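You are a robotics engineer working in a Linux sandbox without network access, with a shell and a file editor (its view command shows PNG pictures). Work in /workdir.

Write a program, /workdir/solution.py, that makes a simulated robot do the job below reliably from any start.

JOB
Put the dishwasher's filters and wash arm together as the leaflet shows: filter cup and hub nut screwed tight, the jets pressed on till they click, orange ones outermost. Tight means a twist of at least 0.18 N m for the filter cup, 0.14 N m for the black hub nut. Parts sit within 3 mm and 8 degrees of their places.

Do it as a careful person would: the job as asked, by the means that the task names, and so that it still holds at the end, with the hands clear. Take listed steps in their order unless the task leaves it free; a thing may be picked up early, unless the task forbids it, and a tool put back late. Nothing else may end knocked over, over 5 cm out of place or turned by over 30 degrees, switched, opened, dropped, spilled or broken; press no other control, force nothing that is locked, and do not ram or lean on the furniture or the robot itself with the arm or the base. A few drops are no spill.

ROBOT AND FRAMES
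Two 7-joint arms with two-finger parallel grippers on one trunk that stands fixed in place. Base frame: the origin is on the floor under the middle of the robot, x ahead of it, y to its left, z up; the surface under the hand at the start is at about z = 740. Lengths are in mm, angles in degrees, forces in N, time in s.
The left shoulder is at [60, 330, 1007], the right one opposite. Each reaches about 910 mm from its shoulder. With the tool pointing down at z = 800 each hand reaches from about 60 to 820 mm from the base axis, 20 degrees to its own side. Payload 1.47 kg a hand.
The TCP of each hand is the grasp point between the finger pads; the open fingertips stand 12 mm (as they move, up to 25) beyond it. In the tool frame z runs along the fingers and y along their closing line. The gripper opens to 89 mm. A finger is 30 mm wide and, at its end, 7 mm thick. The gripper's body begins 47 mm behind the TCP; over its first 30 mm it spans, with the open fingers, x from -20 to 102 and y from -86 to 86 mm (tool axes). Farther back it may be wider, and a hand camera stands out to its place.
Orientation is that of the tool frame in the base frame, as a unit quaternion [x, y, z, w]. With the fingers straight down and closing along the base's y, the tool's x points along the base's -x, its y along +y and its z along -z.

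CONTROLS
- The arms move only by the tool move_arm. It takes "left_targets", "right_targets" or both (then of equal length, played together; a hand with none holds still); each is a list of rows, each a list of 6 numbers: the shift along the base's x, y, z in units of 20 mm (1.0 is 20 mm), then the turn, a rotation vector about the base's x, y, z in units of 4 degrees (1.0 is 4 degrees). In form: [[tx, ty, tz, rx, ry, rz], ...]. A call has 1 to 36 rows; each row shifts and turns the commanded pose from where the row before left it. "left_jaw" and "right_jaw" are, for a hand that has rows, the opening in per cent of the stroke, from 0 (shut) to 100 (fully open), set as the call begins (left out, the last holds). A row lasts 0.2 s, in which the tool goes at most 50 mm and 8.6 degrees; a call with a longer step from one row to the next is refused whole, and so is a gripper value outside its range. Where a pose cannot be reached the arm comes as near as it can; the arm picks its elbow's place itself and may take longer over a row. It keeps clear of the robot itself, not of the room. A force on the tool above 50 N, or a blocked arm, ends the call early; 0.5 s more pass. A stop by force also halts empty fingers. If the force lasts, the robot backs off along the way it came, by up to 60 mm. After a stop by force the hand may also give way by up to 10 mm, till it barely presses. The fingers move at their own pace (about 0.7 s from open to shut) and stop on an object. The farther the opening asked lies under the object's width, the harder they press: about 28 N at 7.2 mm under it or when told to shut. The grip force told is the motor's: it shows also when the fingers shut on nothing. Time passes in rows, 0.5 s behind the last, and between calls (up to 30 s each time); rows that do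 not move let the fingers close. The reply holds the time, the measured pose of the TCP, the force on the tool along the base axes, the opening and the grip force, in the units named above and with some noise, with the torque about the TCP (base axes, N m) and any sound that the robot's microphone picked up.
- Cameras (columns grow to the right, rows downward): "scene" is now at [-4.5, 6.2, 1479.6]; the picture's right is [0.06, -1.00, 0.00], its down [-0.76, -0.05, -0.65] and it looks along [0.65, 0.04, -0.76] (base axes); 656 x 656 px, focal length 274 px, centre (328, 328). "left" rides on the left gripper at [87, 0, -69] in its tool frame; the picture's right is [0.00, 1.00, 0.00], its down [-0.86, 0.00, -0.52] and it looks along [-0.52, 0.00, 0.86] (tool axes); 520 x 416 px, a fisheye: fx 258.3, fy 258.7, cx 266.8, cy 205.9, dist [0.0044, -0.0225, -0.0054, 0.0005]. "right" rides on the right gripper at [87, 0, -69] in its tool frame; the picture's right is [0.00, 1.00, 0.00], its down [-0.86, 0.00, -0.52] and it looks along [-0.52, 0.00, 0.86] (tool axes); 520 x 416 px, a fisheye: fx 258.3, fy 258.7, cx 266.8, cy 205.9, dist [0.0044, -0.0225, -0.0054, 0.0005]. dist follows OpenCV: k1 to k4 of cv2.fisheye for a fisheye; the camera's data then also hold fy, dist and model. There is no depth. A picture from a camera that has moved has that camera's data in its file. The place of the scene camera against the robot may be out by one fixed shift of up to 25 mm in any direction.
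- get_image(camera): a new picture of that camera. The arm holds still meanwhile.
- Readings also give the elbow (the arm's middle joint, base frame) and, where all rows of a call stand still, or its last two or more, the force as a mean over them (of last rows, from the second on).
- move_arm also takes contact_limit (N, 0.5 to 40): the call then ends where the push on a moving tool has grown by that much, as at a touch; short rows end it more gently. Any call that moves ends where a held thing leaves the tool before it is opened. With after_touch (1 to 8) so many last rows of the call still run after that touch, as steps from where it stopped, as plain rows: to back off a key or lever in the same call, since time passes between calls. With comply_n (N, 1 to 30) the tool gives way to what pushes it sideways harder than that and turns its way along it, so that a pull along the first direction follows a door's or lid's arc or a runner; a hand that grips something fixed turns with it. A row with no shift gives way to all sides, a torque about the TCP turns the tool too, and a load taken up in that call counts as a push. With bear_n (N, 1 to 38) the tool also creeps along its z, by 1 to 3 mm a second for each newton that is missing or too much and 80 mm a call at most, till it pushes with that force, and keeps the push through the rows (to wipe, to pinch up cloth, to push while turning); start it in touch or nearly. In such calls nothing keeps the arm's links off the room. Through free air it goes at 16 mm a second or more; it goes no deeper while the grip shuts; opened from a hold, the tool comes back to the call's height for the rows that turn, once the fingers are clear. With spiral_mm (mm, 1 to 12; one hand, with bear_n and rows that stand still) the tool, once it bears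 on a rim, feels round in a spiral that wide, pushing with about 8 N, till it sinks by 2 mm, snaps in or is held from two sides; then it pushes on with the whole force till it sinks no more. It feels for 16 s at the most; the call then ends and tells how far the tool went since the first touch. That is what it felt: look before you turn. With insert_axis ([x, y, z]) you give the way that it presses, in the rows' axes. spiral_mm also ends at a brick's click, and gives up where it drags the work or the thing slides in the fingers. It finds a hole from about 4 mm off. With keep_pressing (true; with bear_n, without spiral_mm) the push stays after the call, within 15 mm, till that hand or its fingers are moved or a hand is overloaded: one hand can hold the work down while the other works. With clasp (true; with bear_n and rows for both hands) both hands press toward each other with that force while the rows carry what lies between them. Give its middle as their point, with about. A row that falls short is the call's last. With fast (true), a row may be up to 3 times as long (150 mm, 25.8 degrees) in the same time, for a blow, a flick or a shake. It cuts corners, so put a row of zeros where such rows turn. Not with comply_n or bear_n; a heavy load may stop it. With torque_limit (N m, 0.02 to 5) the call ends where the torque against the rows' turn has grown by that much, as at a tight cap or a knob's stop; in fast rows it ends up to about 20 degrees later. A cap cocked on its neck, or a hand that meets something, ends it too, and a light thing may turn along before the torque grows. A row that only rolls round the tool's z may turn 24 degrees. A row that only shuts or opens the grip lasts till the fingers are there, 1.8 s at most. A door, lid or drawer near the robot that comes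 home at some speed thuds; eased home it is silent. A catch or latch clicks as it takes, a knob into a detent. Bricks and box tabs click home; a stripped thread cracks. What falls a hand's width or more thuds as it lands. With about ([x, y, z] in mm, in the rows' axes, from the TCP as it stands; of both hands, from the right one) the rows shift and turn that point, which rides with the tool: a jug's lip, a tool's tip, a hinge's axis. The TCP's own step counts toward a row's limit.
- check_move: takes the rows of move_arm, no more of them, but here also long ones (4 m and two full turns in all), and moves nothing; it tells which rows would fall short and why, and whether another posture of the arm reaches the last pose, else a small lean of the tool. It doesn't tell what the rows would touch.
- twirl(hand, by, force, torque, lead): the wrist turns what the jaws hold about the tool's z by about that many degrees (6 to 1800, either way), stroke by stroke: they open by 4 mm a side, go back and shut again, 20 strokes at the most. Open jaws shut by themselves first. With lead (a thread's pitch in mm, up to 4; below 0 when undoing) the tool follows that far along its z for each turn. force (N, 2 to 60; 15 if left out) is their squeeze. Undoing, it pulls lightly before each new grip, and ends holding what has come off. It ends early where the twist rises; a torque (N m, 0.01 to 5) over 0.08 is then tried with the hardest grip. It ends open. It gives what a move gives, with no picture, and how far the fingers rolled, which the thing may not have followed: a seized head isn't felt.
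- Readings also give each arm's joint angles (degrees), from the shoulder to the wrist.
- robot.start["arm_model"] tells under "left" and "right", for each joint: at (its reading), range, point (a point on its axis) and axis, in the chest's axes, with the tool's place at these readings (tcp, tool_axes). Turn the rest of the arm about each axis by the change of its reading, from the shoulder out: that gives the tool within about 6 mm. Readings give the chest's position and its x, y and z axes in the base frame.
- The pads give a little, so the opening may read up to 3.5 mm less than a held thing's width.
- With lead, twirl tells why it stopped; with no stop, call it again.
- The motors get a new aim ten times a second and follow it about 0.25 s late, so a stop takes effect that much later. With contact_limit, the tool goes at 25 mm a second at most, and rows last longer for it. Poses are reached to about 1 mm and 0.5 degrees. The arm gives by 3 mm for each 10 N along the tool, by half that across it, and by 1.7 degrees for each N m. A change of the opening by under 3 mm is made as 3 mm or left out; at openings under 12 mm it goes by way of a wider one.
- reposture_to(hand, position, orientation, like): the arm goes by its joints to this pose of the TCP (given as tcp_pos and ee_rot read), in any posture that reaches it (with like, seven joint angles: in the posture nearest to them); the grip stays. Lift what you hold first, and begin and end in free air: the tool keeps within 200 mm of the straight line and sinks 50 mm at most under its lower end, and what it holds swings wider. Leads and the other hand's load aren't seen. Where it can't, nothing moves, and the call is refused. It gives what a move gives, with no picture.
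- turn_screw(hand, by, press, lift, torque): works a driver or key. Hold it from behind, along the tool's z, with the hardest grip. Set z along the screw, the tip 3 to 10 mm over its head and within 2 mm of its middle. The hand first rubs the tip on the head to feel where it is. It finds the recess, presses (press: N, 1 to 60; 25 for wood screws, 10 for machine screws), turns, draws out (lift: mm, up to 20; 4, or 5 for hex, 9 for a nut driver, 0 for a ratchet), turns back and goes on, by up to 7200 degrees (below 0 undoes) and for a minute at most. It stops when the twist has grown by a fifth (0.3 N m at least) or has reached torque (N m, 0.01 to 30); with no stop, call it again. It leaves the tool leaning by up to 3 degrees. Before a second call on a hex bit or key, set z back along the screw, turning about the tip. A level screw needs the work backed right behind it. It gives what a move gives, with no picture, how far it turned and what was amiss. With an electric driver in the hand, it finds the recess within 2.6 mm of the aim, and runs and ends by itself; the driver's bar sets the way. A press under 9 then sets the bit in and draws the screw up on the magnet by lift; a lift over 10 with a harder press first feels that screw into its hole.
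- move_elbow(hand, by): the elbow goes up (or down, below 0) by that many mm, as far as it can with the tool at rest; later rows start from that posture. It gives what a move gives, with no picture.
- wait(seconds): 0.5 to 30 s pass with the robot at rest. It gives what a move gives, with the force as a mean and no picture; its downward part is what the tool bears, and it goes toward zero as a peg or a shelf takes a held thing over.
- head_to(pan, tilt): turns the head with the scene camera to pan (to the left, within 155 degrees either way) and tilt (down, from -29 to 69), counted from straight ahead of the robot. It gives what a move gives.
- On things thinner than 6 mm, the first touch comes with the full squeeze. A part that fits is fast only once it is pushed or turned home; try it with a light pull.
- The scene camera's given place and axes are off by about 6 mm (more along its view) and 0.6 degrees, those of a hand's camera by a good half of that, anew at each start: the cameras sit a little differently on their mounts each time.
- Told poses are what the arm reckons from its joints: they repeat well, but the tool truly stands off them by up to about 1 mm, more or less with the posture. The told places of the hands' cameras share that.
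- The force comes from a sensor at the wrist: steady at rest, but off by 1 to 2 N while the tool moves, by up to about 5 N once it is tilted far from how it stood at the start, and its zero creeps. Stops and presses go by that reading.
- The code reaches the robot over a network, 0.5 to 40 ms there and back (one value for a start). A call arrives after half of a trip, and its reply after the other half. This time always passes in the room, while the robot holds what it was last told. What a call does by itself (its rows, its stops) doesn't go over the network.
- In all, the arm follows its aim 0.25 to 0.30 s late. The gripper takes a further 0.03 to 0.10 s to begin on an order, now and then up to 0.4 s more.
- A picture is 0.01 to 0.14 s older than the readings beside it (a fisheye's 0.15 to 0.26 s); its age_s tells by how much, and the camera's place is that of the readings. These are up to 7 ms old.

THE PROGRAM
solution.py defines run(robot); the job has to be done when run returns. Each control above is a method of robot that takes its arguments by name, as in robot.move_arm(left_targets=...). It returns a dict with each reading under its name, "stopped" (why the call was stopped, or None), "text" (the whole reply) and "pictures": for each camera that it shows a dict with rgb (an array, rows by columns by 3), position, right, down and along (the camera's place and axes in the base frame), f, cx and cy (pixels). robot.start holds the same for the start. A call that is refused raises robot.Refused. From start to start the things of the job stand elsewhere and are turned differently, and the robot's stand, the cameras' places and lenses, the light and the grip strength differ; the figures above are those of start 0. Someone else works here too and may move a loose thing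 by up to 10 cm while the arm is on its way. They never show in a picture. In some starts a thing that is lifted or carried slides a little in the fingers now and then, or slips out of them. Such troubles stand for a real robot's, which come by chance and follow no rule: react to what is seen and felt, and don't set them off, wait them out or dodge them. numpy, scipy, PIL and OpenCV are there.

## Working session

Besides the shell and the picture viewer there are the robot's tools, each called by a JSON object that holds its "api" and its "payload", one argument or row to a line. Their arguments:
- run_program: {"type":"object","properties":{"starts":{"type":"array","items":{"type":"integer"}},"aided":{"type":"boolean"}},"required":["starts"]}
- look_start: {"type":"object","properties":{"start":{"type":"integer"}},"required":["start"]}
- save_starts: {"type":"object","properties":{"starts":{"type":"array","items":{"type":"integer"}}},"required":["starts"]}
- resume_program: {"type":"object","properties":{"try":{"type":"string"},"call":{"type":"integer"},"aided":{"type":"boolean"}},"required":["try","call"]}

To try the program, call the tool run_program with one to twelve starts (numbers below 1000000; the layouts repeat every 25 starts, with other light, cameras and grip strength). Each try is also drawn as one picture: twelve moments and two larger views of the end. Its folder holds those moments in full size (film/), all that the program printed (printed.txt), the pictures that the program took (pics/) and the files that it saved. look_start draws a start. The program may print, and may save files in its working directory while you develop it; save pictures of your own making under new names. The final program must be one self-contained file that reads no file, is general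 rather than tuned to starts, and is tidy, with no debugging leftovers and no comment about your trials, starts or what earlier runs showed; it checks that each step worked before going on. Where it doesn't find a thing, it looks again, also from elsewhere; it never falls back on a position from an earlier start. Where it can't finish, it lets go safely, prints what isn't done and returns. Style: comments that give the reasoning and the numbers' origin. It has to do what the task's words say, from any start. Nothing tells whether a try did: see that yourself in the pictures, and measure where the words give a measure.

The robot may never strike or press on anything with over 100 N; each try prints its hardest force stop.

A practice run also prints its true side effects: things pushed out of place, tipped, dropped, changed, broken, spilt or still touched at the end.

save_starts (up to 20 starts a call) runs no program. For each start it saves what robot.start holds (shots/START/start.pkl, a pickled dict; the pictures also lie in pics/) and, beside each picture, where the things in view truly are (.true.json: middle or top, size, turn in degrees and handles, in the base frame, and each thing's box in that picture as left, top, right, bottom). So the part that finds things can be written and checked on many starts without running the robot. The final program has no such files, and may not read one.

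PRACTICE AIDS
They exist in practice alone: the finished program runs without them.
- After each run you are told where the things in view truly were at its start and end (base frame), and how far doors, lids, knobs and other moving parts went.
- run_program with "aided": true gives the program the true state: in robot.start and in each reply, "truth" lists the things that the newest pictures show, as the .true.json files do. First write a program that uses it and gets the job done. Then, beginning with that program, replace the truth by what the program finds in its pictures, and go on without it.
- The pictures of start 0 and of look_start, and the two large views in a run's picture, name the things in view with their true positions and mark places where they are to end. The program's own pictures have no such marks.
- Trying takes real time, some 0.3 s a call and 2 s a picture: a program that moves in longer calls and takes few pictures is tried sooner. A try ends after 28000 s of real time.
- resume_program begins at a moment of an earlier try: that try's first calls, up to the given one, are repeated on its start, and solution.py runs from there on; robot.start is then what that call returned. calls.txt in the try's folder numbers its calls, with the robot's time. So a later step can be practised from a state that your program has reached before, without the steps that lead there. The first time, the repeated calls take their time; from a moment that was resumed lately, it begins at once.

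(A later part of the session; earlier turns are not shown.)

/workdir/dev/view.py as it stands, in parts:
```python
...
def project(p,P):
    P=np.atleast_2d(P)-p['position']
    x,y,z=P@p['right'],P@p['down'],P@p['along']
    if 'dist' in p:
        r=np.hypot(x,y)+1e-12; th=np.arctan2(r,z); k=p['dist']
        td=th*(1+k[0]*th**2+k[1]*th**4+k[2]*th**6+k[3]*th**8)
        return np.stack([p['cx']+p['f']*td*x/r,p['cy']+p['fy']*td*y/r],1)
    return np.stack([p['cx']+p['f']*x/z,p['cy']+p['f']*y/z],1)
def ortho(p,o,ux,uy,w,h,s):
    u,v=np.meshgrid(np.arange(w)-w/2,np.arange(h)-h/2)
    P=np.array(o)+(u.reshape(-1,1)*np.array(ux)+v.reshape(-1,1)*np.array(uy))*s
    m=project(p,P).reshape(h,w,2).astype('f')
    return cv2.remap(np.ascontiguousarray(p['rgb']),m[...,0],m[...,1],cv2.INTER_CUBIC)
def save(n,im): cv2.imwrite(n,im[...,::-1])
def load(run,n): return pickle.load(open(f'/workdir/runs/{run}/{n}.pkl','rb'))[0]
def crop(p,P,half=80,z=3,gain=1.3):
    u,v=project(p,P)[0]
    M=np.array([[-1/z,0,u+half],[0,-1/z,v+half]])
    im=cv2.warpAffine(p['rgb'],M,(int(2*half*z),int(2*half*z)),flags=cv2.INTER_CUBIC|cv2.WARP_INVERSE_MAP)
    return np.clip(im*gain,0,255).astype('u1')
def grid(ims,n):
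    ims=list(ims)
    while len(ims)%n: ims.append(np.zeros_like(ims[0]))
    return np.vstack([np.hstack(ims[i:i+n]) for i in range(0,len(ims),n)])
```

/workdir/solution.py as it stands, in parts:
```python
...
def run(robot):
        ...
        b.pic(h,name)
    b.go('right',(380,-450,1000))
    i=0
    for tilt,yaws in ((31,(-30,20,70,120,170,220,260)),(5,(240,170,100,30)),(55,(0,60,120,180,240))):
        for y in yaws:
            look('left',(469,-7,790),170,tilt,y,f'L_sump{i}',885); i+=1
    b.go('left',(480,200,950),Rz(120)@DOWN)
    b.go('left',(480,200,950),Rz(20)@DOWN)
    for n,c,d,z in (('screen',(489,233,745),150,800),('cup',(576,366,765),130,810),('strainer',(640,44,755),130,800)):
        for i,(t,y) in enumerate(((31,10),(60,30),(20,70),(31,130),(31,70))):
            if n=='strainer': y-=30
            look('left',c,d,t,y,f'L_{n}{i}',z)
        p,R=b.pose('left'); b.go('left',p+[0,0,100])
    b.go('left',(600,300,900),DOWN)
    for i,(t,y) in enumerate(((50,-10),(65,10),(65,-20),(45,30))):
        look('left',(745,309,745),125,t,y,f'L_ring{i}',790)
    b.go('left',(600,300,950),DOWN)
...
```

View /tmp/a.png

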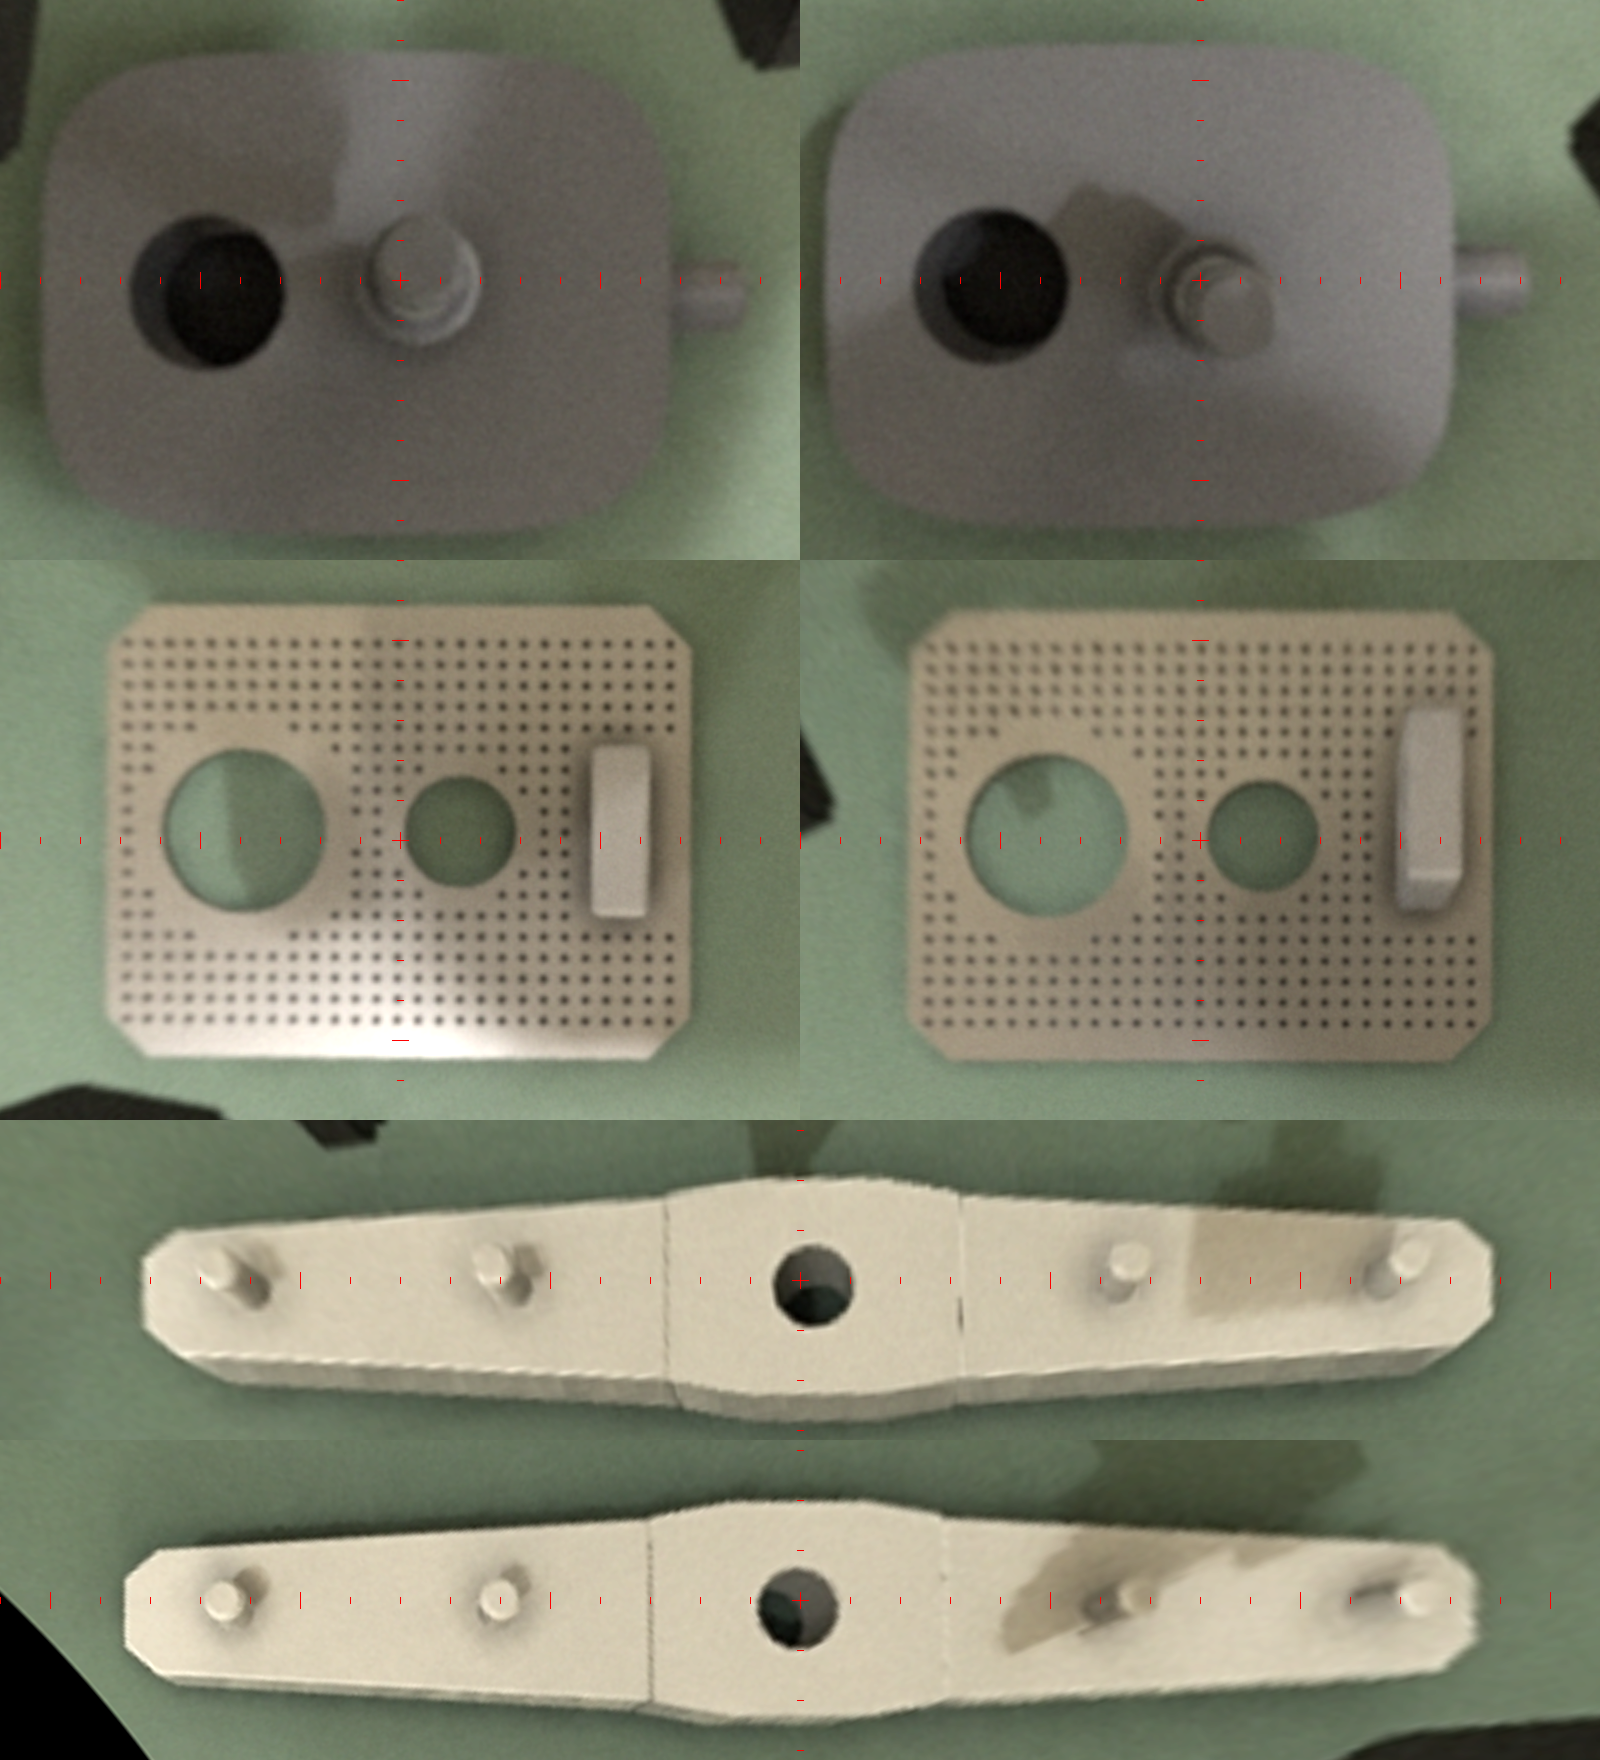

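```bash
cd /workdir; cat > dev/geo0.py <<'E'
import numpy as np, cv2, pickle, sys
from scipy.spatial.transform import Rotation as Rot
from scipy import ndimage
from scipy.optimize import least_squares
sys.path.insert(0,'/workdir/dev')
from view import *
def Rz(a): return Rot.from_euler('z',a,degrees=True).as_matrix()
def circ(x,r,n=40):
    a=np.arange(n)*2*np.pi/n; return np.stack([x+r/np.cos(np.pi/n)*np.cos(a),r/np.cos(np.pi/n)*np.sin(a)],1)
def mirror(q):
    q=np.array(q,float); h=np.vstack([q,q[::-1]*[-1,1]]); return np.vstack([h,-h])
def sub(poly,counts):
    out=[]
    for a,b,c in zip(poly,np.roll(poly,-1,0),counts): out+= [a+(b-a)*k/c for k in range(c)]
    return np.array(out)
def box(x,a,b): return sub(mirror([(a,b)])+[x,0],[6]*4)
def superell(a,b,n,m=96):
    t=(np.arange(m))*2*np.pi/m; r=(abs(np.cos(t)/a)**n+abs(np.sin(t)/b)**n)**(-1/n); return np.stack([r*np.cos(t),r*np.sin(t)],1)
# each: init params, builder -> list of (poly,z0,z1,kind)
M={
'sump':(dict(a=78,b=60,n=4,h=44,wx=-38,wr=18.5,sx=14,r1=12,h1=74,r2=8,h2=112),lambda g:[(superell(g['a'],g['b'],g['n']),0,g['h'],'s'),(circ(g['wx'],g['wr']),0,g['h'],'h'),(circ(g['sx'],g['r1']),g['h'],g['h1'],'s'),(circ(g['sx'],g['r2']),g['h1'],g['h2'],'s')]),
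'screen':(dict(a=70,b=54,c=10,h=2,wx=-38,wr=19.5,sx=14,sr=13.5),lambda g:[(sub(mirror([(g['a'],g['b']-g['c']),(g['a']-g['c'],g['b'])]),[3,30,3,24]*2),0,g['h'],'s'),(circ(g['wx'],g['wr']),0,g['h'],'h'),(circ(g['sx'],g['sr']),0,g['h'],'h'),(box(48,6,18),2,20,'o')]),
'cup':(dict(r=24,h=40,h1=27,rb=17.5,ri=15),lambda g:[(circ(0,g['r']),g['h1'],g['h'],'s'),(circ(0,g['rb']),0,g['h1'],'s'),(circ(0,g['ri']),5,g['h'],'h')]),
'strainer':(dict(r=20,h0=12,h1=15,h=29,rb=14,a=15,b=4),lambda g:[(circ(0,g['r']),g['h0'],g['h1'],'s'),(circ(0,g['rb']),0,g['h0'],'s'),(box(0,g['a'],g['b']),g['h1'],g['h'],'s')]),
'ring':(dict(r=14,h=9,ri=8.5),lambda g:[(circ(0,g['r']),0,g['h'],'s'),(circ(0,g['ri']),0,g['h'],'h')]),
'arm':(dict(a=139,b0=6,a1=131,b1=12.5,a2=30,b2=19,a3=12,b3=22,h=14,ri=8.5),lambda g:[(sub(mirror([(g['a'],g['b0']),(g['a1'],g['b1']),(g['a2'],g['b2'])]),[3,30,1,30,3,4]*2),0,g['h'],'s2'),(sub(mirror([(g['a2'],g['b2']),(g['a3'],g['b3'])]),[5,6,5,1]*2),0,g['h'],'s'),(circ(0,g['ri']),0,g['h'],'h')]),
'nut':(dict(r=15.5,h=19),lambda g:[(circ(0,g['r']),0,g['h'],'s')]),
'yellow':(dict(r=9,h=15),lambda g:[(circ(0,g['r']),0,g['h'],'s')]),
'orange':(dict(r=11,h=15),lambda g:[(circ(0,g['r']),0,g['h'],'s')]),
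}
def normals(poly):
    e=np.roll(poly,-1,0)-poly; n=np.stack([e[:,1],-e[:,0]],1); return n/np.linalg.norm(n,axis=1)[:,None]
def hit(poly,z0,z1,o,d):
    n=normals(poly); N=np.vstack([np.c_[n,np.zeros(len(n))],[[0,0,1],[0,0,-1]]]); off=np.r_[(n*poly).sum(1),z1,-z0]-0.05
    den=d@N.T; num=off-N@o
    t=num/np.where(abs(den)<1e-9,1e-9,den)
    return np.where(den<0,t,-np.inf).max(1),np.where(den>=0,t,np.inf).min(1)
def allpts(S):
    P=[];T=[]
    for poly,z0,z1,k in S:
        m=(poly+np.roll(poly,-1,0))/2; e=np.roll(poly,-1,0)-poly; e/=np.linalg.norm(e,axis=1)[:,None]
        for z in (z1,z0): P.append(np.c_[m,np.full(len(m),z)]);T.append(np.c_[e,0*e[:,0]])
        for f in np.linspace(.15,.85,6): P.append(np.c_[poly,np.full(len(m),z0+f*(z1-z0))]);T.append(np.tile([0,0,1.],(len(m),1)))
    return np.vstack(P),np.vstack(T)
def select(S,o):
    sel=[];hole=[]
    for poly,z0,z1,k in S:
        n=normals(poly); front=((o[:2]-poly)*n).sum(1)>0; no=front&False
        if k=='h': s=[~no,no]+[no]*6
        elif k=='o': s=[no]*8
        else: s=[~front,front]+[(front!=np.roll(front,1))&(z1-z0>5)]*6
        sel+=s; hole+=[no|(k=='h')]*8
    sel=np.concatenate(sel); hole=np.concatenate(hole); P,T=allpts(S); idx=np.flatnonzero(sel); d=P[idx]-o; ok=np.ones(len(idx),bool)
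    for poly,z0,z1,k in S:
        if k=='h': continue
        a,b=hit(poly,z0,z1,o,d); ok&=~((a<b)&((a<.99)|~hole[idx]))
    return idx[ok]
E
cat > dev/geofit.py <<'E'
from geo0 import *
import glob,os
run='007_start8'
objs={'sump':('sump',461.4,-1.3,143),'screen':('screen',489,233,-106),'cup':('cup',576,366,0),'strainer':('strainer',655,44,30),'ring':('ring',752,309,0),'arm':('arm',633,-201,-88),'nut':('nut',715,-183,0),'y':('yellow',449,-183,0),'o':('orange',340,-204,0),'o2':('orange',552,-160,0)}
objs['sump']=('sump',469+9.5*.8,-7-9.5*.6,143)
views=[]
for f in sorted(glob.glob(f'/workdir/runs/{run}/[LR]_*.pkl')):
    p,_,last=pickle.load(open(f,'rb')); n=os.path.basename(f)[:-4]; h='left' if n[0]=='L' else 'right'
    nm=n[2:].rstrip('0123456789'); seen={'armend':['arm'],'jet':['y','o','o2'],'nut':['nut','arm'],'arm':['arm','nut']}.get(nm,[nm])
    R=Rot.from_quat(last[h+'_ee_rot']).as_matrix()
    p['tcp']=np.array(last[h+'_tcp_pos']);p['R']=R
    views.append((n,h,p,seen))
print(np.round([v[2]['R'].T@(v[2]['position']-v[2]['tcp']) for v in views][::3],1))
par={}
for k,(g,_) in M.items():
    for a,v in g.items(): par[k+'.'+a]=float(v)
for k,(t,x,y,w) in objs.items(): par[k+'@x']=x;par[k+'@y']=y;par[k+'@w']=w
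for h in('left','right'):
    for i in range(6): par[f'{h}#{i}']=0.
par['table']=740.
par['left#2']=4.
for a in ('f','cx','cy'): par['lens'+a]=0.
keys=list(par); x0=np.array([par[k] for k in keys],float)
LENS=len(sys.argv)>1 and 'l' in sys.argv[1]; USETCP=len(sys.argv)>1 and 't' in sys.argv[1]
def cam(q,h,p):
    C=np.stack([p['right'],p['down'],p['along']],1); c=np.array([q[f'{h}#{i}'] for i in range(6)])
    C2=C@Rot.from_rotvec(c[3:],degrees=True).as_matrix()
    pos=p['tcp']+p['R']@[86.7,0,-69.5] if USETCP else p['position']
    return dict(p,position=pos+C@c[:3],right=C2[:,0],down=C2[:,1],along=C2[:,2],f=p['f']+q['lensf'],fy=p['fy']+q['lensf'],cx=p['cx']+q['lenscx'],cy=p['cy']+q['lenscy'])
def shapes(q): return {k:M[k][1]({a:q[k+'.'+a] for a in M[k][0]}) for k in M}
def world(q,k,P): return P@Rz(q[k+'@w']).T+[q[k+'@x'],q[k+'@y'],q['table']]
def measure(q,rng):
    S=shapes(q); out=[]
    for n,h,p,seen in views:
        c=cam(q,h,p); im=p['rgb'].astype('f'); Y=im.mean(2,keepdims=True); im=Y+3*(im-Y)
        for k in seen:
            s=S[objs[k][0]]; o=Rz(q[k+'@w']).T@(c['position']-[q[k+'@x'],q[k+'@y'],q['table']])
            idx=select(s,o); P,T=allpts(s); P=P[idx];T=T[idx]
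            W=world(q,k,P); u=project(c,W); t=project(c,world(q,k,P+.1*T))-u; t/=np.linalg.norm(t,axis=1)[:,None]; nn=np.stack([t[:,1],-t[:,0]],1)
            ok=(np.hypot(*(u-[267,206]).T)<235)&(u[:,1]>10)&(u[:,1]<350)&~((u[:,1]>245)&(abs(u[:,0]-267)>75))&(np.linalg.norm(W-c['position'],axis=1)<260)
            idx,u,nn,t=idx[ok],u[ok],nn[ok],t[ok]
            if not len(idx): continue
            ss=np.arange(-rng-4,rng+4.01,.5)
            pr=0
            for w in(-1,0,1):
                m=(u[:,None]+ss[None,:,None]*nn[:,None]+w*t[:,None]).astype('f'); pr=pr+cv2.remap(im,m[...,0],m[...,1],cv2.INTER_LINEAR)/3
            g=np.linalg.norm(ndimage.gaussian_filter1d(pr,2.2,axis=1,order=1),axis=2)*2
            j=g[:,8:-8].argmax(1)+8; r=np.arange(len(j)); a,b,d=g[r,j-1],g[r,j],g[r,j+1]
            off=ss[j]+.5*.5*(a-d)/(a-2*b+d-1e-9); good=(b>a)&(b>d)&(b>5)
            out.append((h,p,k,idx[good],(u+off[:,None]*nn)[good],nn[good],n))
    return out
def resid(x,obs,split=False):
    q=dict(zip(keys,x)); PP={k:allpts(s)[0] for k,s in shapes(q).items()}
    W={k:world(q,k,PP[objs[k][0]]) for k in objs}
    r=[((project(cam(q,h,p),W[k][idx])-uv)*nn).sum(1) for h,p,k,idx,uv,nn,n in obs]
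    if split: return r
    return np.concatenate(r)
x=x0.copy()
sig=np.array([1e-3 if (k=='table' or (k.startswith('lens') and not LENS)) else (20 if '#' in k or '@' in k else 3) for k in keys])
for it,rng in enumerate((12,10,8,6,4,3,3,2,2)):
    obs=measure(dict(zip(keys,x)),rng)
    r=resid(x,obs); J=np.stack([(resid(x+np.eye(len(x))[i]*1e-3,obs)-r)/1e-3 for i in range(len(x))],1)
    sg=np.where(['.' in k and it<2 for k in keys],.02,sig); dx=0*x
    for s in (rng/2,rng/4,rng/6,rng/6):
        w=1/(1+((r+J@dx)/max(s,.4))**2)
        H=J.T@(J*w[:,None])+np.diag(1/sg**2); dx=np.linalg.solve(H,-J.T@(w*r)-(x-x0)/sg**2)
    x+=dx; r=resid(x,obs); print(it,len(r),np.median(abs(r)))
q=dict(zip(keys,x))
print(' '.join(f'{k}={v:.2f}' for k,v in q.items()))
pickle.dump(q,open('/tmp/q.pkl','wb'))
print(' '.join(f'{o[6]}:{o[2]}:{np.median(abs(rr)):.2f}' for o,rr in zip(obs,resid(x,obs,True)) if len(rr)))
ims=[]
S=shapes(q)
for n,h,p,seen in views:
    if n not in 'L_sump2 L_sump12 L_sump14 L_screen1 L_cup1 L_strainer1 L_ring1 R_nut1 R_armend1 R_armend4 R_jet1 R_arm1'.split(): continue
    c=cam(q,h,p); k=seen[0]; half=130 if k in('sump','screen') or n=='R_arm1' else 60; z=240/half
    P0=world(q,k,np.array([[90 if 'end' in n else 0,0,50 if k=='sump' else 15]])); im=crop(c,P0,half,z); u0=project(c,P0)[0]
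    s=S[objs[k][0]]; o=Rz(q[k+'@w']).T@(c['position']-[q[k+'@x'],q[k+'@y'],q['table']])
    for u in project(c,world(q,k,allpts(s)[0][select(s,o)])): cv2.circle(im,tuple(np.round((u0+half-u)*z).astype(int).tolist()),1,(255,0,255),-1)
    ims.append(im)
save('/tmp/a.png',grid(ims,4))
E
cd dev; time python geofit.py t | tail -3; time python geofit.py
```

```text
8 8060 0.2656274049508578
sump.a=78.20 sump.b=60.12 sump.n=4.02 sump.h=40.13 sump.wx=-37.12 sump.wr=19.26 sump.sx=14.85 sump.r1=10.64 sump.h1=74.47 sump.r2=6.68 sump.h2=111.55 screen.a=70.37 screen.b=54.22 screen.c=9.95 screen.h=2.48 screen.wx=-37.12 screen.wr=19.96 screen.sx=15.26 screen.sr=13.51 cup.r=23.91 cup.h=40.06 cup.h1=27.92 cup.rb=13.30 cup.ri=15.81 strainer.r=20.04 strainer.h0=13.70 strainer.h1=16.20 strainer.h=28.57 strainer.rb=14.25 strainer.a=14.41 strainer.b=3.71 ring.r=13.67 ring.h=8.88 ring.ri=8.29 arm.a=138.65 arm.b0=7.01 arm.a1=132.07 arm.b1=12.61 arm.a2=32.00 arm.b2=18.58 arm.a3=14.30 arm.b3=22.07 arm.h=13.75 arm.ri=8.31 nut.r=15.90 nut.h=17.76 yellow.r=8.79 yellow.h=14.19 orange.r=10.61 orange.h=14.71 sump@x=478.69 sump@y=-13.78 sump@w=143.07 screen@x=489.09 screen@y=233.43 screen@w=-106.37 cup@x=575.64 cup@y=365.84 cup@w=7.34 strainer@x=655.09 strainer@y=44.02 strainer@w=28.80 ring@x=752.42 ring@y=309.70 ring@w=1.75 arm@x=633.40 arm@y=-201.92 arm@w=-88.03 nut@x=715.43 nut@y=-183.77 nut@w=-12.64 y@x=448.75 y@y=-183.30 y@w=-0.20 o@x=339.78 o@y=-204.06 o@w=-5.14 o2@x=553.24 o2@y=-160.26 o2@w=0.53 left#0=0.74 left#1=-0.59 left#2=5.53 left#3=-0.49 left#4=0.12 left#5=0.09 right#0=0.33 right#1=1.25 right#2=-2.78 right#3=-0.04 right#4=0.34 right#5=0.40 table=740.00 lensf=0.00 lenscx=0.00 lenscy=-0.00
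L_cup0:cup:0.48 L_cup1:cup:0.41 L_cup2:cup:0.79 L_cup3:cup:0.38 L_cup4:cup:0.33 L_ring0:ring:0.45 L_ring1:ring:0.32 L_ring2:ring:1.44 L_ring3:ring:0.39 L_screen0:screen:0.18 L_screen1:screen:0.32 L_screen2:screen:0.27 L_screen3:screen:0.26 L_screen4:screen:0.19 L_strainer0:strainer:0.37 L_strainer1:strainer:0.20 L_strainer2:strainer:0.55 L_strainer3:strainer:0.27 L_strainer4:strainer:0.29 L_sump0:sump:0.32 L_sump1:sump:0.13 L_sump10:sump:0.18 L_sump11:sump:0.47 L_sump12:sump:0.25 L_sump13:sump:0.42 L_sump14:sump:0.34 L_sump15:sump:0.32 L_sump2:sump:0.24 L_sump3:sump:0.24 L_sump4:sump:0.34 L_sump5:sump:0.12 L_sump6:sump:0.18 L_sump7:sump:0.14 L_sump8:sump:0.31 L_sump9:sump:0.36 R_arm0:arm:0.17 R_arm0:nut:0.27 R_arm1:arm:0.24 R_arm1:nut:0.16 R_arm2:arm:0.24 R_arm2:nut:0.19 R_arm3:arm:0.15 R_arm3:nut:0.24 R_arm4:arm:0.18 R_arm4:nut:0.41 R_armend0:arm:0.41 R_armend1:arm:0.33 R_armend2:arm:0.12 R_armend3:arm:0.25 R_armend4:arm:0.28 R_jet0:y:0.36 R_jet0:o:0.20 R_jet1:y:0.48 R_jet1:o:0.26 R_jet1:o2:0.18 R_jet2:y:0.40 R_jet2:o:0.08 R_jet2:o2:0.08 R_jet3:y:0.27 R_jet3:o:0.12 R_jet4:y:0.32 R_jet4:o:0.30 R_jet4:o2:0.51 R_nut0:nut:0.44 R_nut0:arm:0.29 R_nut1:nut:0.44 R_nut1:arm:0.20 R_nut2:nut:0.19 R_nut2:arm:0.19 R_nut3:nut:0.36 R_nut3:arm:0.09 R_nut4:nut:0.23 R_nut4:arm:0.19 R_sump0:sump:0.80 R_sump1:sump:0.45 R_sump2:sump:0.45 R_sump3:sump:0.71
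[[ 84.9  -0.1 -69.7]
 [ 87.   -1.9 -69.6]
 [ 85.4   0.2 -68.3]
 [ 85.    0.4 -69.2]
 [ 87.4  -1.2 -69.6]
 [ 85.1   0.5 -68.7]
 [ 85.2  -0.5 -69.2]
 [ 85.5  -0.4 -70.5]
 [ 86.8  -1.2 -69.8]
 [ 85.6  -1.2 -69.8]
 [ 88.3   0.7 -69.6]
 [ 88.4  -0.8 -68.6]
 [ 86.3  -0.1 -69.5]
 [ 86.4   0.4 -69.4]
 [ 86.5   0.5 -69.8]
 [ 86.7   0.5 -69.7]
 [ 87.   -0.  -69.6]
 [ 86.4   0.2 -69.4]
 [ 86.4   0.2 -69.7]
 [ 87.1   0.2 -69.7]]
0 8264 0.9237773921397945
1 8344 0.7332468026326711
2 8303 0.35293810879545245
3 8229 0.327226326554155
4 8239 0.30151241415195684
5 8184 0.30714344001644067
6 8189 0.31964686876537846
7 8040 0.2738483715354746
8 8028 0.2777112605919534
sump.a=78.01 sump.b=60.01 sump.n=4.02 sump.h=40.45 sump.wx=-37.04 sump.wr=19.21 sump.sx=14.92 sump.r1=10.57 sump.h1=74.70 sump.r2=6.67 sump.h2=111.50 screen.a=70.08 screen.b=54.04 screen.c=9.94 screen.h=2.67 screen.wx=-36.99 screen.wr=19.88 screen.sx=15.22 screen.sr=13.44 cup.r=23.94 cup.h=40.06 cup.h1=28.17 cup.rb=12.97 cup.ri=15.77 strainer.r=20.03 strainer.h0=13.93 strainer.h1=16.14 strainer.h=28.70 strainer.rb=13.87 strainer.a=14.32 strainer.b=3.66 ring.r=13.72 ring.h=8.55 ring.ri=8.24 arm.a=138.61 arm.b0=7.01 arm.a1=132.03 arm.b1=12.62 arm.a2=31.88 arm.b2=18.60 arm.a3=14.24 arm.b3=22.07 arm.h=13.88 arm.ri=8.32 nut.r=15.84 nut.h=18.01 yellow.r=8.71 yellow.h=14.62 orange.r=10.60 orange.h=14.82 sump@x=480.11 sump@y=-13.14 sump@w=143.00 screen@x=490.57 screen@y=234.02 screen@w=-106.37 cup@x=577.27 cup@y=366.40 cup@w=12.29 strainer@x=656.50 strainer@y=44.65 strainer@w=28.88 ring@x=754.30 ring@y=310.39 ring@w=4.15 arm@x=633.74 arm@y=-201.86 arm@w=-87.94 nut@x=715.72 nut@y=-183.72 nut@w=-3.91 y@x=448.94 y@y=-183.00 y@w=10.84 o@x=340.23 o@y=-203.92 o@w=12.58 o2@x=553.10 o2@y=-159.78 o2@w=-4.36 left#0=1.11 left#1=-0.80 left#2=5.92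 left#3=-0.58 left#4=0.02 left#5=0.09 right#0=0.08 right#1=1.09 right#2=-2.74 right#3=-0.08 right#4=0.41 right#5=0.33 table=740.00 lensf=0.00 lenscx=0.00 lenscy=-0.00
L_cup0:cup:0.43 L_cup1:cup:0.22 L_cup2:cup:0.37 L_cup3:cup:0.31 L_cup4:cup:0.21 L_ring0:ring:0.43 L_ring1:ring:0.35 L_ring2:ring:1.16 L_ring3:ring:0.27 L_screen0:screen:0.20 L_screen1:screen:0.32 L_screen2:screen:0.19 L_screen3:screen:0.42 L_screen4:screen:0.14 L_strainer0:strainer:0.99 L_strainer1:strainer:0.36 L_strainer2:strainer:0.37 L_strainer3:strainer:0.20 L_strainer4:strainer:0.15 L_sump0:sump:0.21 L_sump1:sump:0.12 L_sump10:sump:0.31 L_sump11:sump:0.60 L_sump12:sump:0.30 L_sump13:sump:0.32 L_sump14:sump:0.37 L_sump15:sump:0.40 L_sump2:sump:0.18 L_sump3:sump:0.19 L_sump4:sump:0.14 L_sump5:sump:0.18 L_sump6:sump:0.23 L_sump7:sump:0.23 L_sump8:sump:0.44 L_sump9:sump:0.27 R_arm0:arm:0.14 R_arm0:nut:0.22 R_arm1:arm:0.24 R_arm1:nut:0.23 R_arm2:arm:0.29 R_arm2:nut:0.42 R_arm3:arm:0.19 R_arm3:nut:0.39 R_arm4:arm:0.14 R_arm4:nut:0.22 R_armend0:arm:0.39 R_armend1:arm:0.41 R_armend2:arm:0.11 R_armend3:arm:0.20 R_armend4:arm:0.19 R_jet0:y:0.25 R_jet0:o:0.21 R_jet1:y:0.50 R_jet1:o:0.34 R_jet1:o2:0.37 R_jet2:y:0.31 R_jet2:o:0.42 R_jet2:o2:0.11 R_jet3:y:0.41 R_jet3:o:0.19 R_jet4:y:0.49 R_jet4:o:0.34 R_jet4:o2:0.70 R_nut0:nut:0.35 R_nut0:arm:0.16 R_nut1:nut:0.40 R_nut1:arm:0.29 R_nut2:nut:0.32 R_nut2:arm:0.23 R_nut3:nut:0.89 R_nut3:arm:0.38 R_nut4:nut:0.35 R_nut4:arm:0.13 R_sump0:sump:1.24 R_sump1:sump:1.11 R_sump2:sump:1.08 R_sump3:sump:1.44
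real	0m10.662s
user	0m11.635s
sys	0m0.193s

real	0m10.838s
user	0m11.933s
sys	0m0.084s
```

View /tmp/a.png

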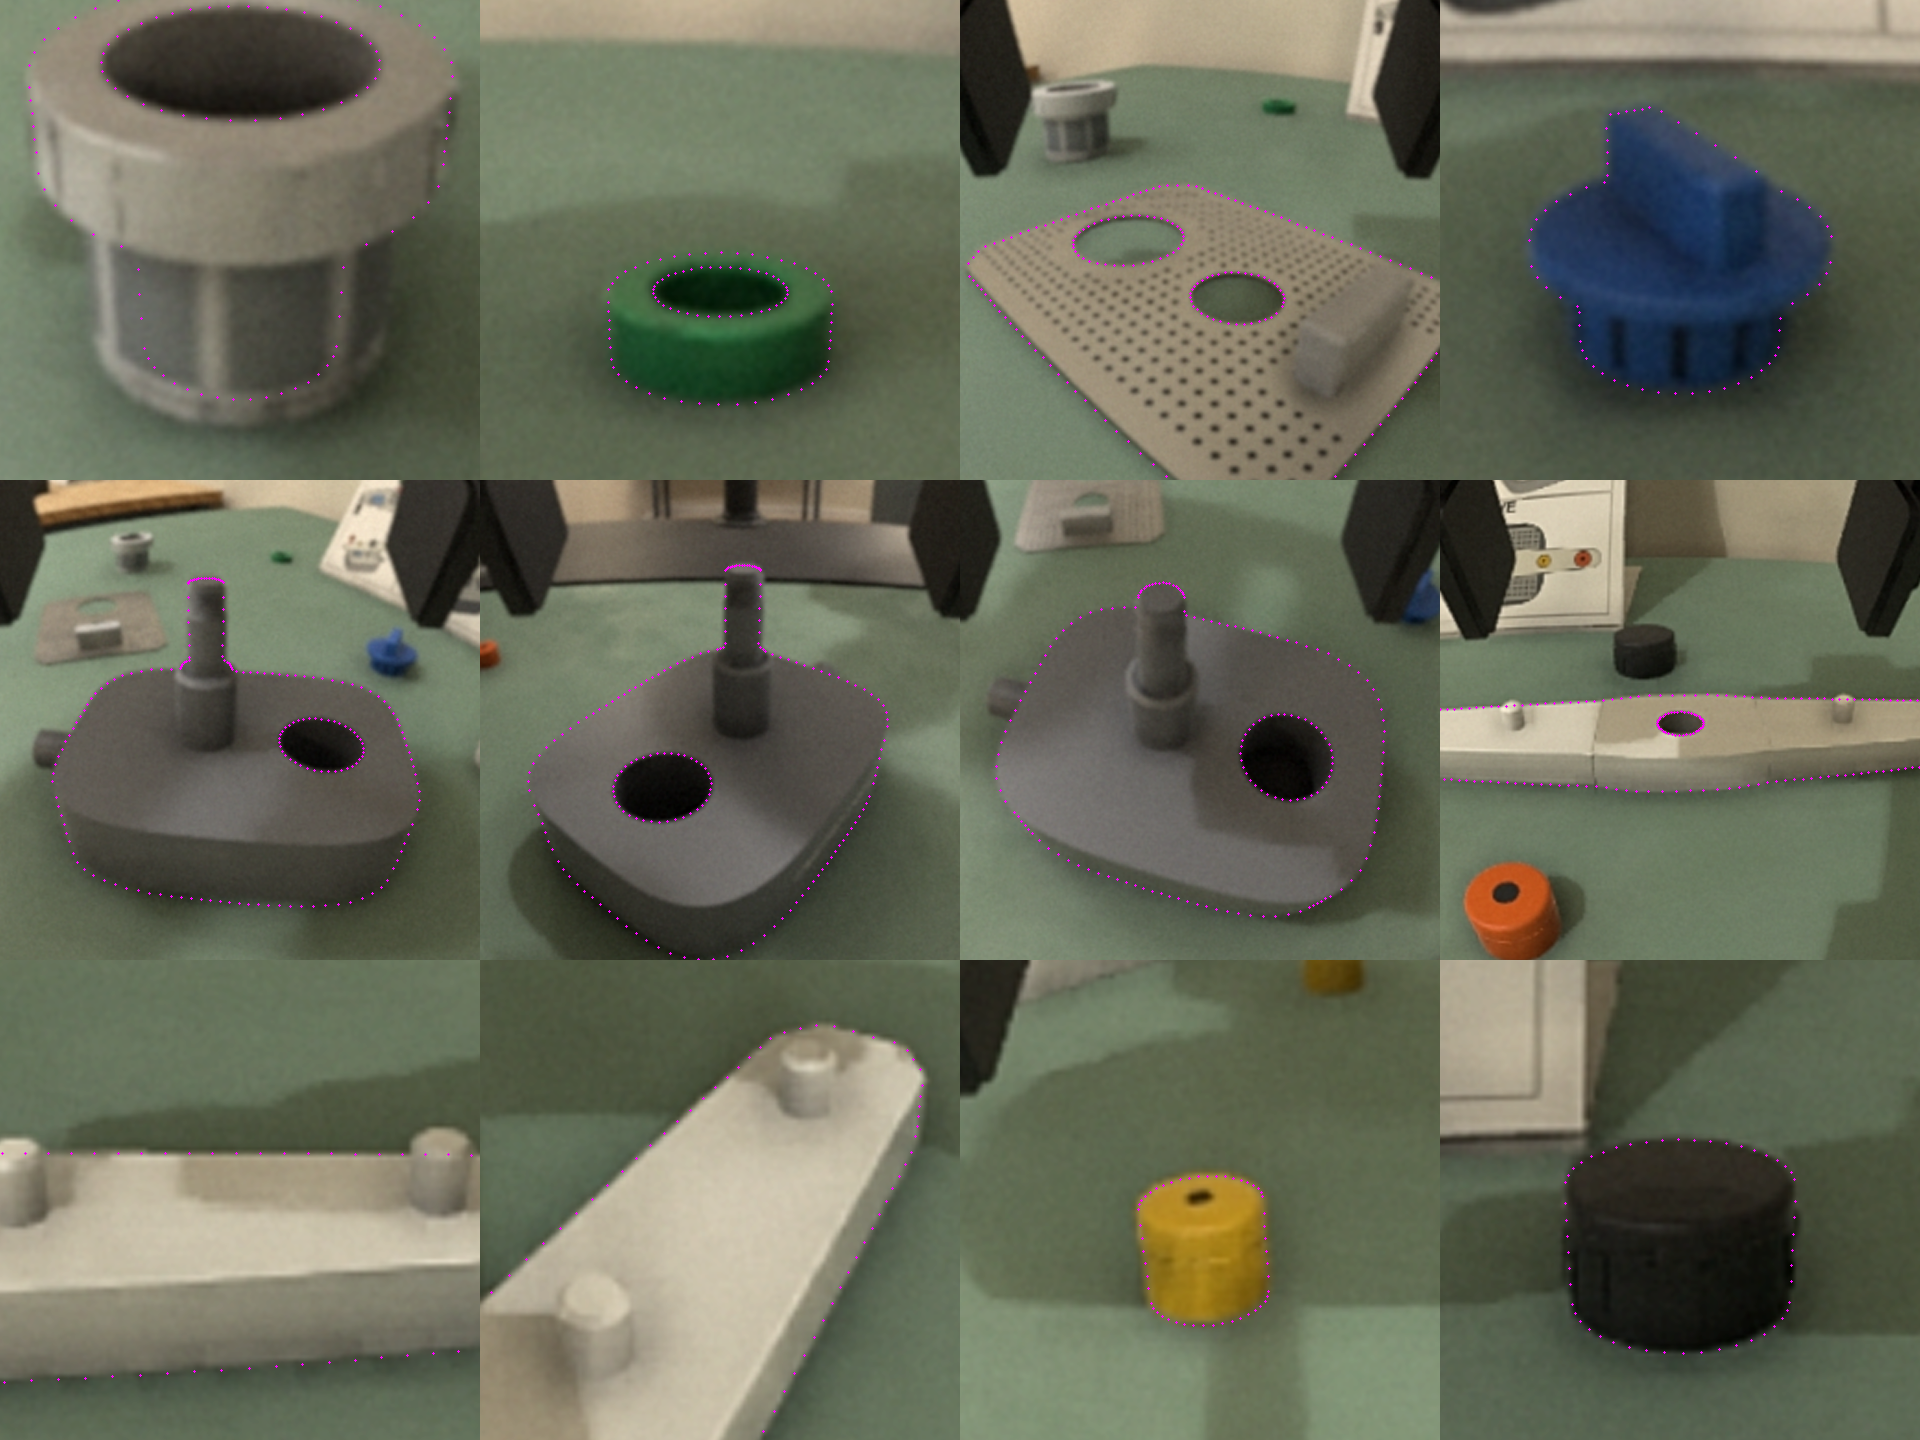

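```bash
cd /workdir/dev; python geofit.py t >/dev/null; cat > /tmp/m.py <<'E'
import sys; sys.path.insert(0,'/workdir/dev')
from geo0 import *
q=pickle.load(open('/tmp/q.pkl','rb'))
def cam(n):
    p,_,last=pickle.load(open(f'/workdir/runs/007_start8/{n}.pkl','rb')); h='left' if n[0]=='L' else 'right'
    R=Rot.from_quat(last[h+'_ee_rot']).as_matrix()
    C=np.stack([p['right'],p['down'],p['along']],1); c=np.array([q[f'{h}#{i}'] for i in range(6)])
    C2=C@Rot.from_rotvec(c[3:],degrees=True).as_matrix()
    return dict(p,position=last[h+'_tcp_pos']+R@[86.7,0,-69.5]+C@c[:3],right=C2[:,0],down=C2[:,1],along=C2[:,2])
def world(k,P): return np.array(P)@Rz(q[k+'@w']).T+[q[k+'@x'],q[k+'@y'],740]
def ticks(im,s):
    h,w=im.shape[:2]
    for k in range(-60,61):
        x=int(w/2+k*2/s); y=int(h/2+k*2/s); L=10 if k%5==0 else 3
        cv2.line(im,(x,h//2-L),(x,h//2+L),(255,0,0),1); cv2.line(im,(w//2-L,y),(w//2+L,y),(255,0,0),1)
    return im
def top(n,k,P,s=.1,g=1.1):
    R=Rz(q[k+'@w']); return ticks(np.clip(ortho(cam(n),world(k,P),R[:,0],-R[:,1],460,460,s)*g,0,255).astype('u1'),s)
def side(n,k,P,s=.1,g=2):
    c=cam(n); W=world(k,P); d=W-c['position']; u=np.array([d[1],-d[0],0]); u/=np.linalg.norm(u)
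    return ticks(np.clip(ortho(c,W,u,(0,0,-1),460,460,s)*float(g),0,255).astype('u1'),s)
save('/tmp/a.png',grid([top('R_armend1','arm',(62,0,23)),top('R_armend1','arm',(118,0,23)),top('R_armend4','arm',(62,0,23)),top('R_armend4','arm',(118,0,23)),
top('R_arm2','arm',(-62,0,23)),top('R_arm2','arm',(-118,0,23)),top('L_screen2','screen',(48,0,20)),top('L_screen1','screen',(48,0,20)),
side('L_sump12','sump',(15,0,95)),side('L_sump14','sump',(15,0,95)),side('L_sump12','sump',(15,0,60)),side('L_cup1','cup',(0,0,15),g=1.3)],4))
E
python /tmp/m.py
```

```text
(no output)
```

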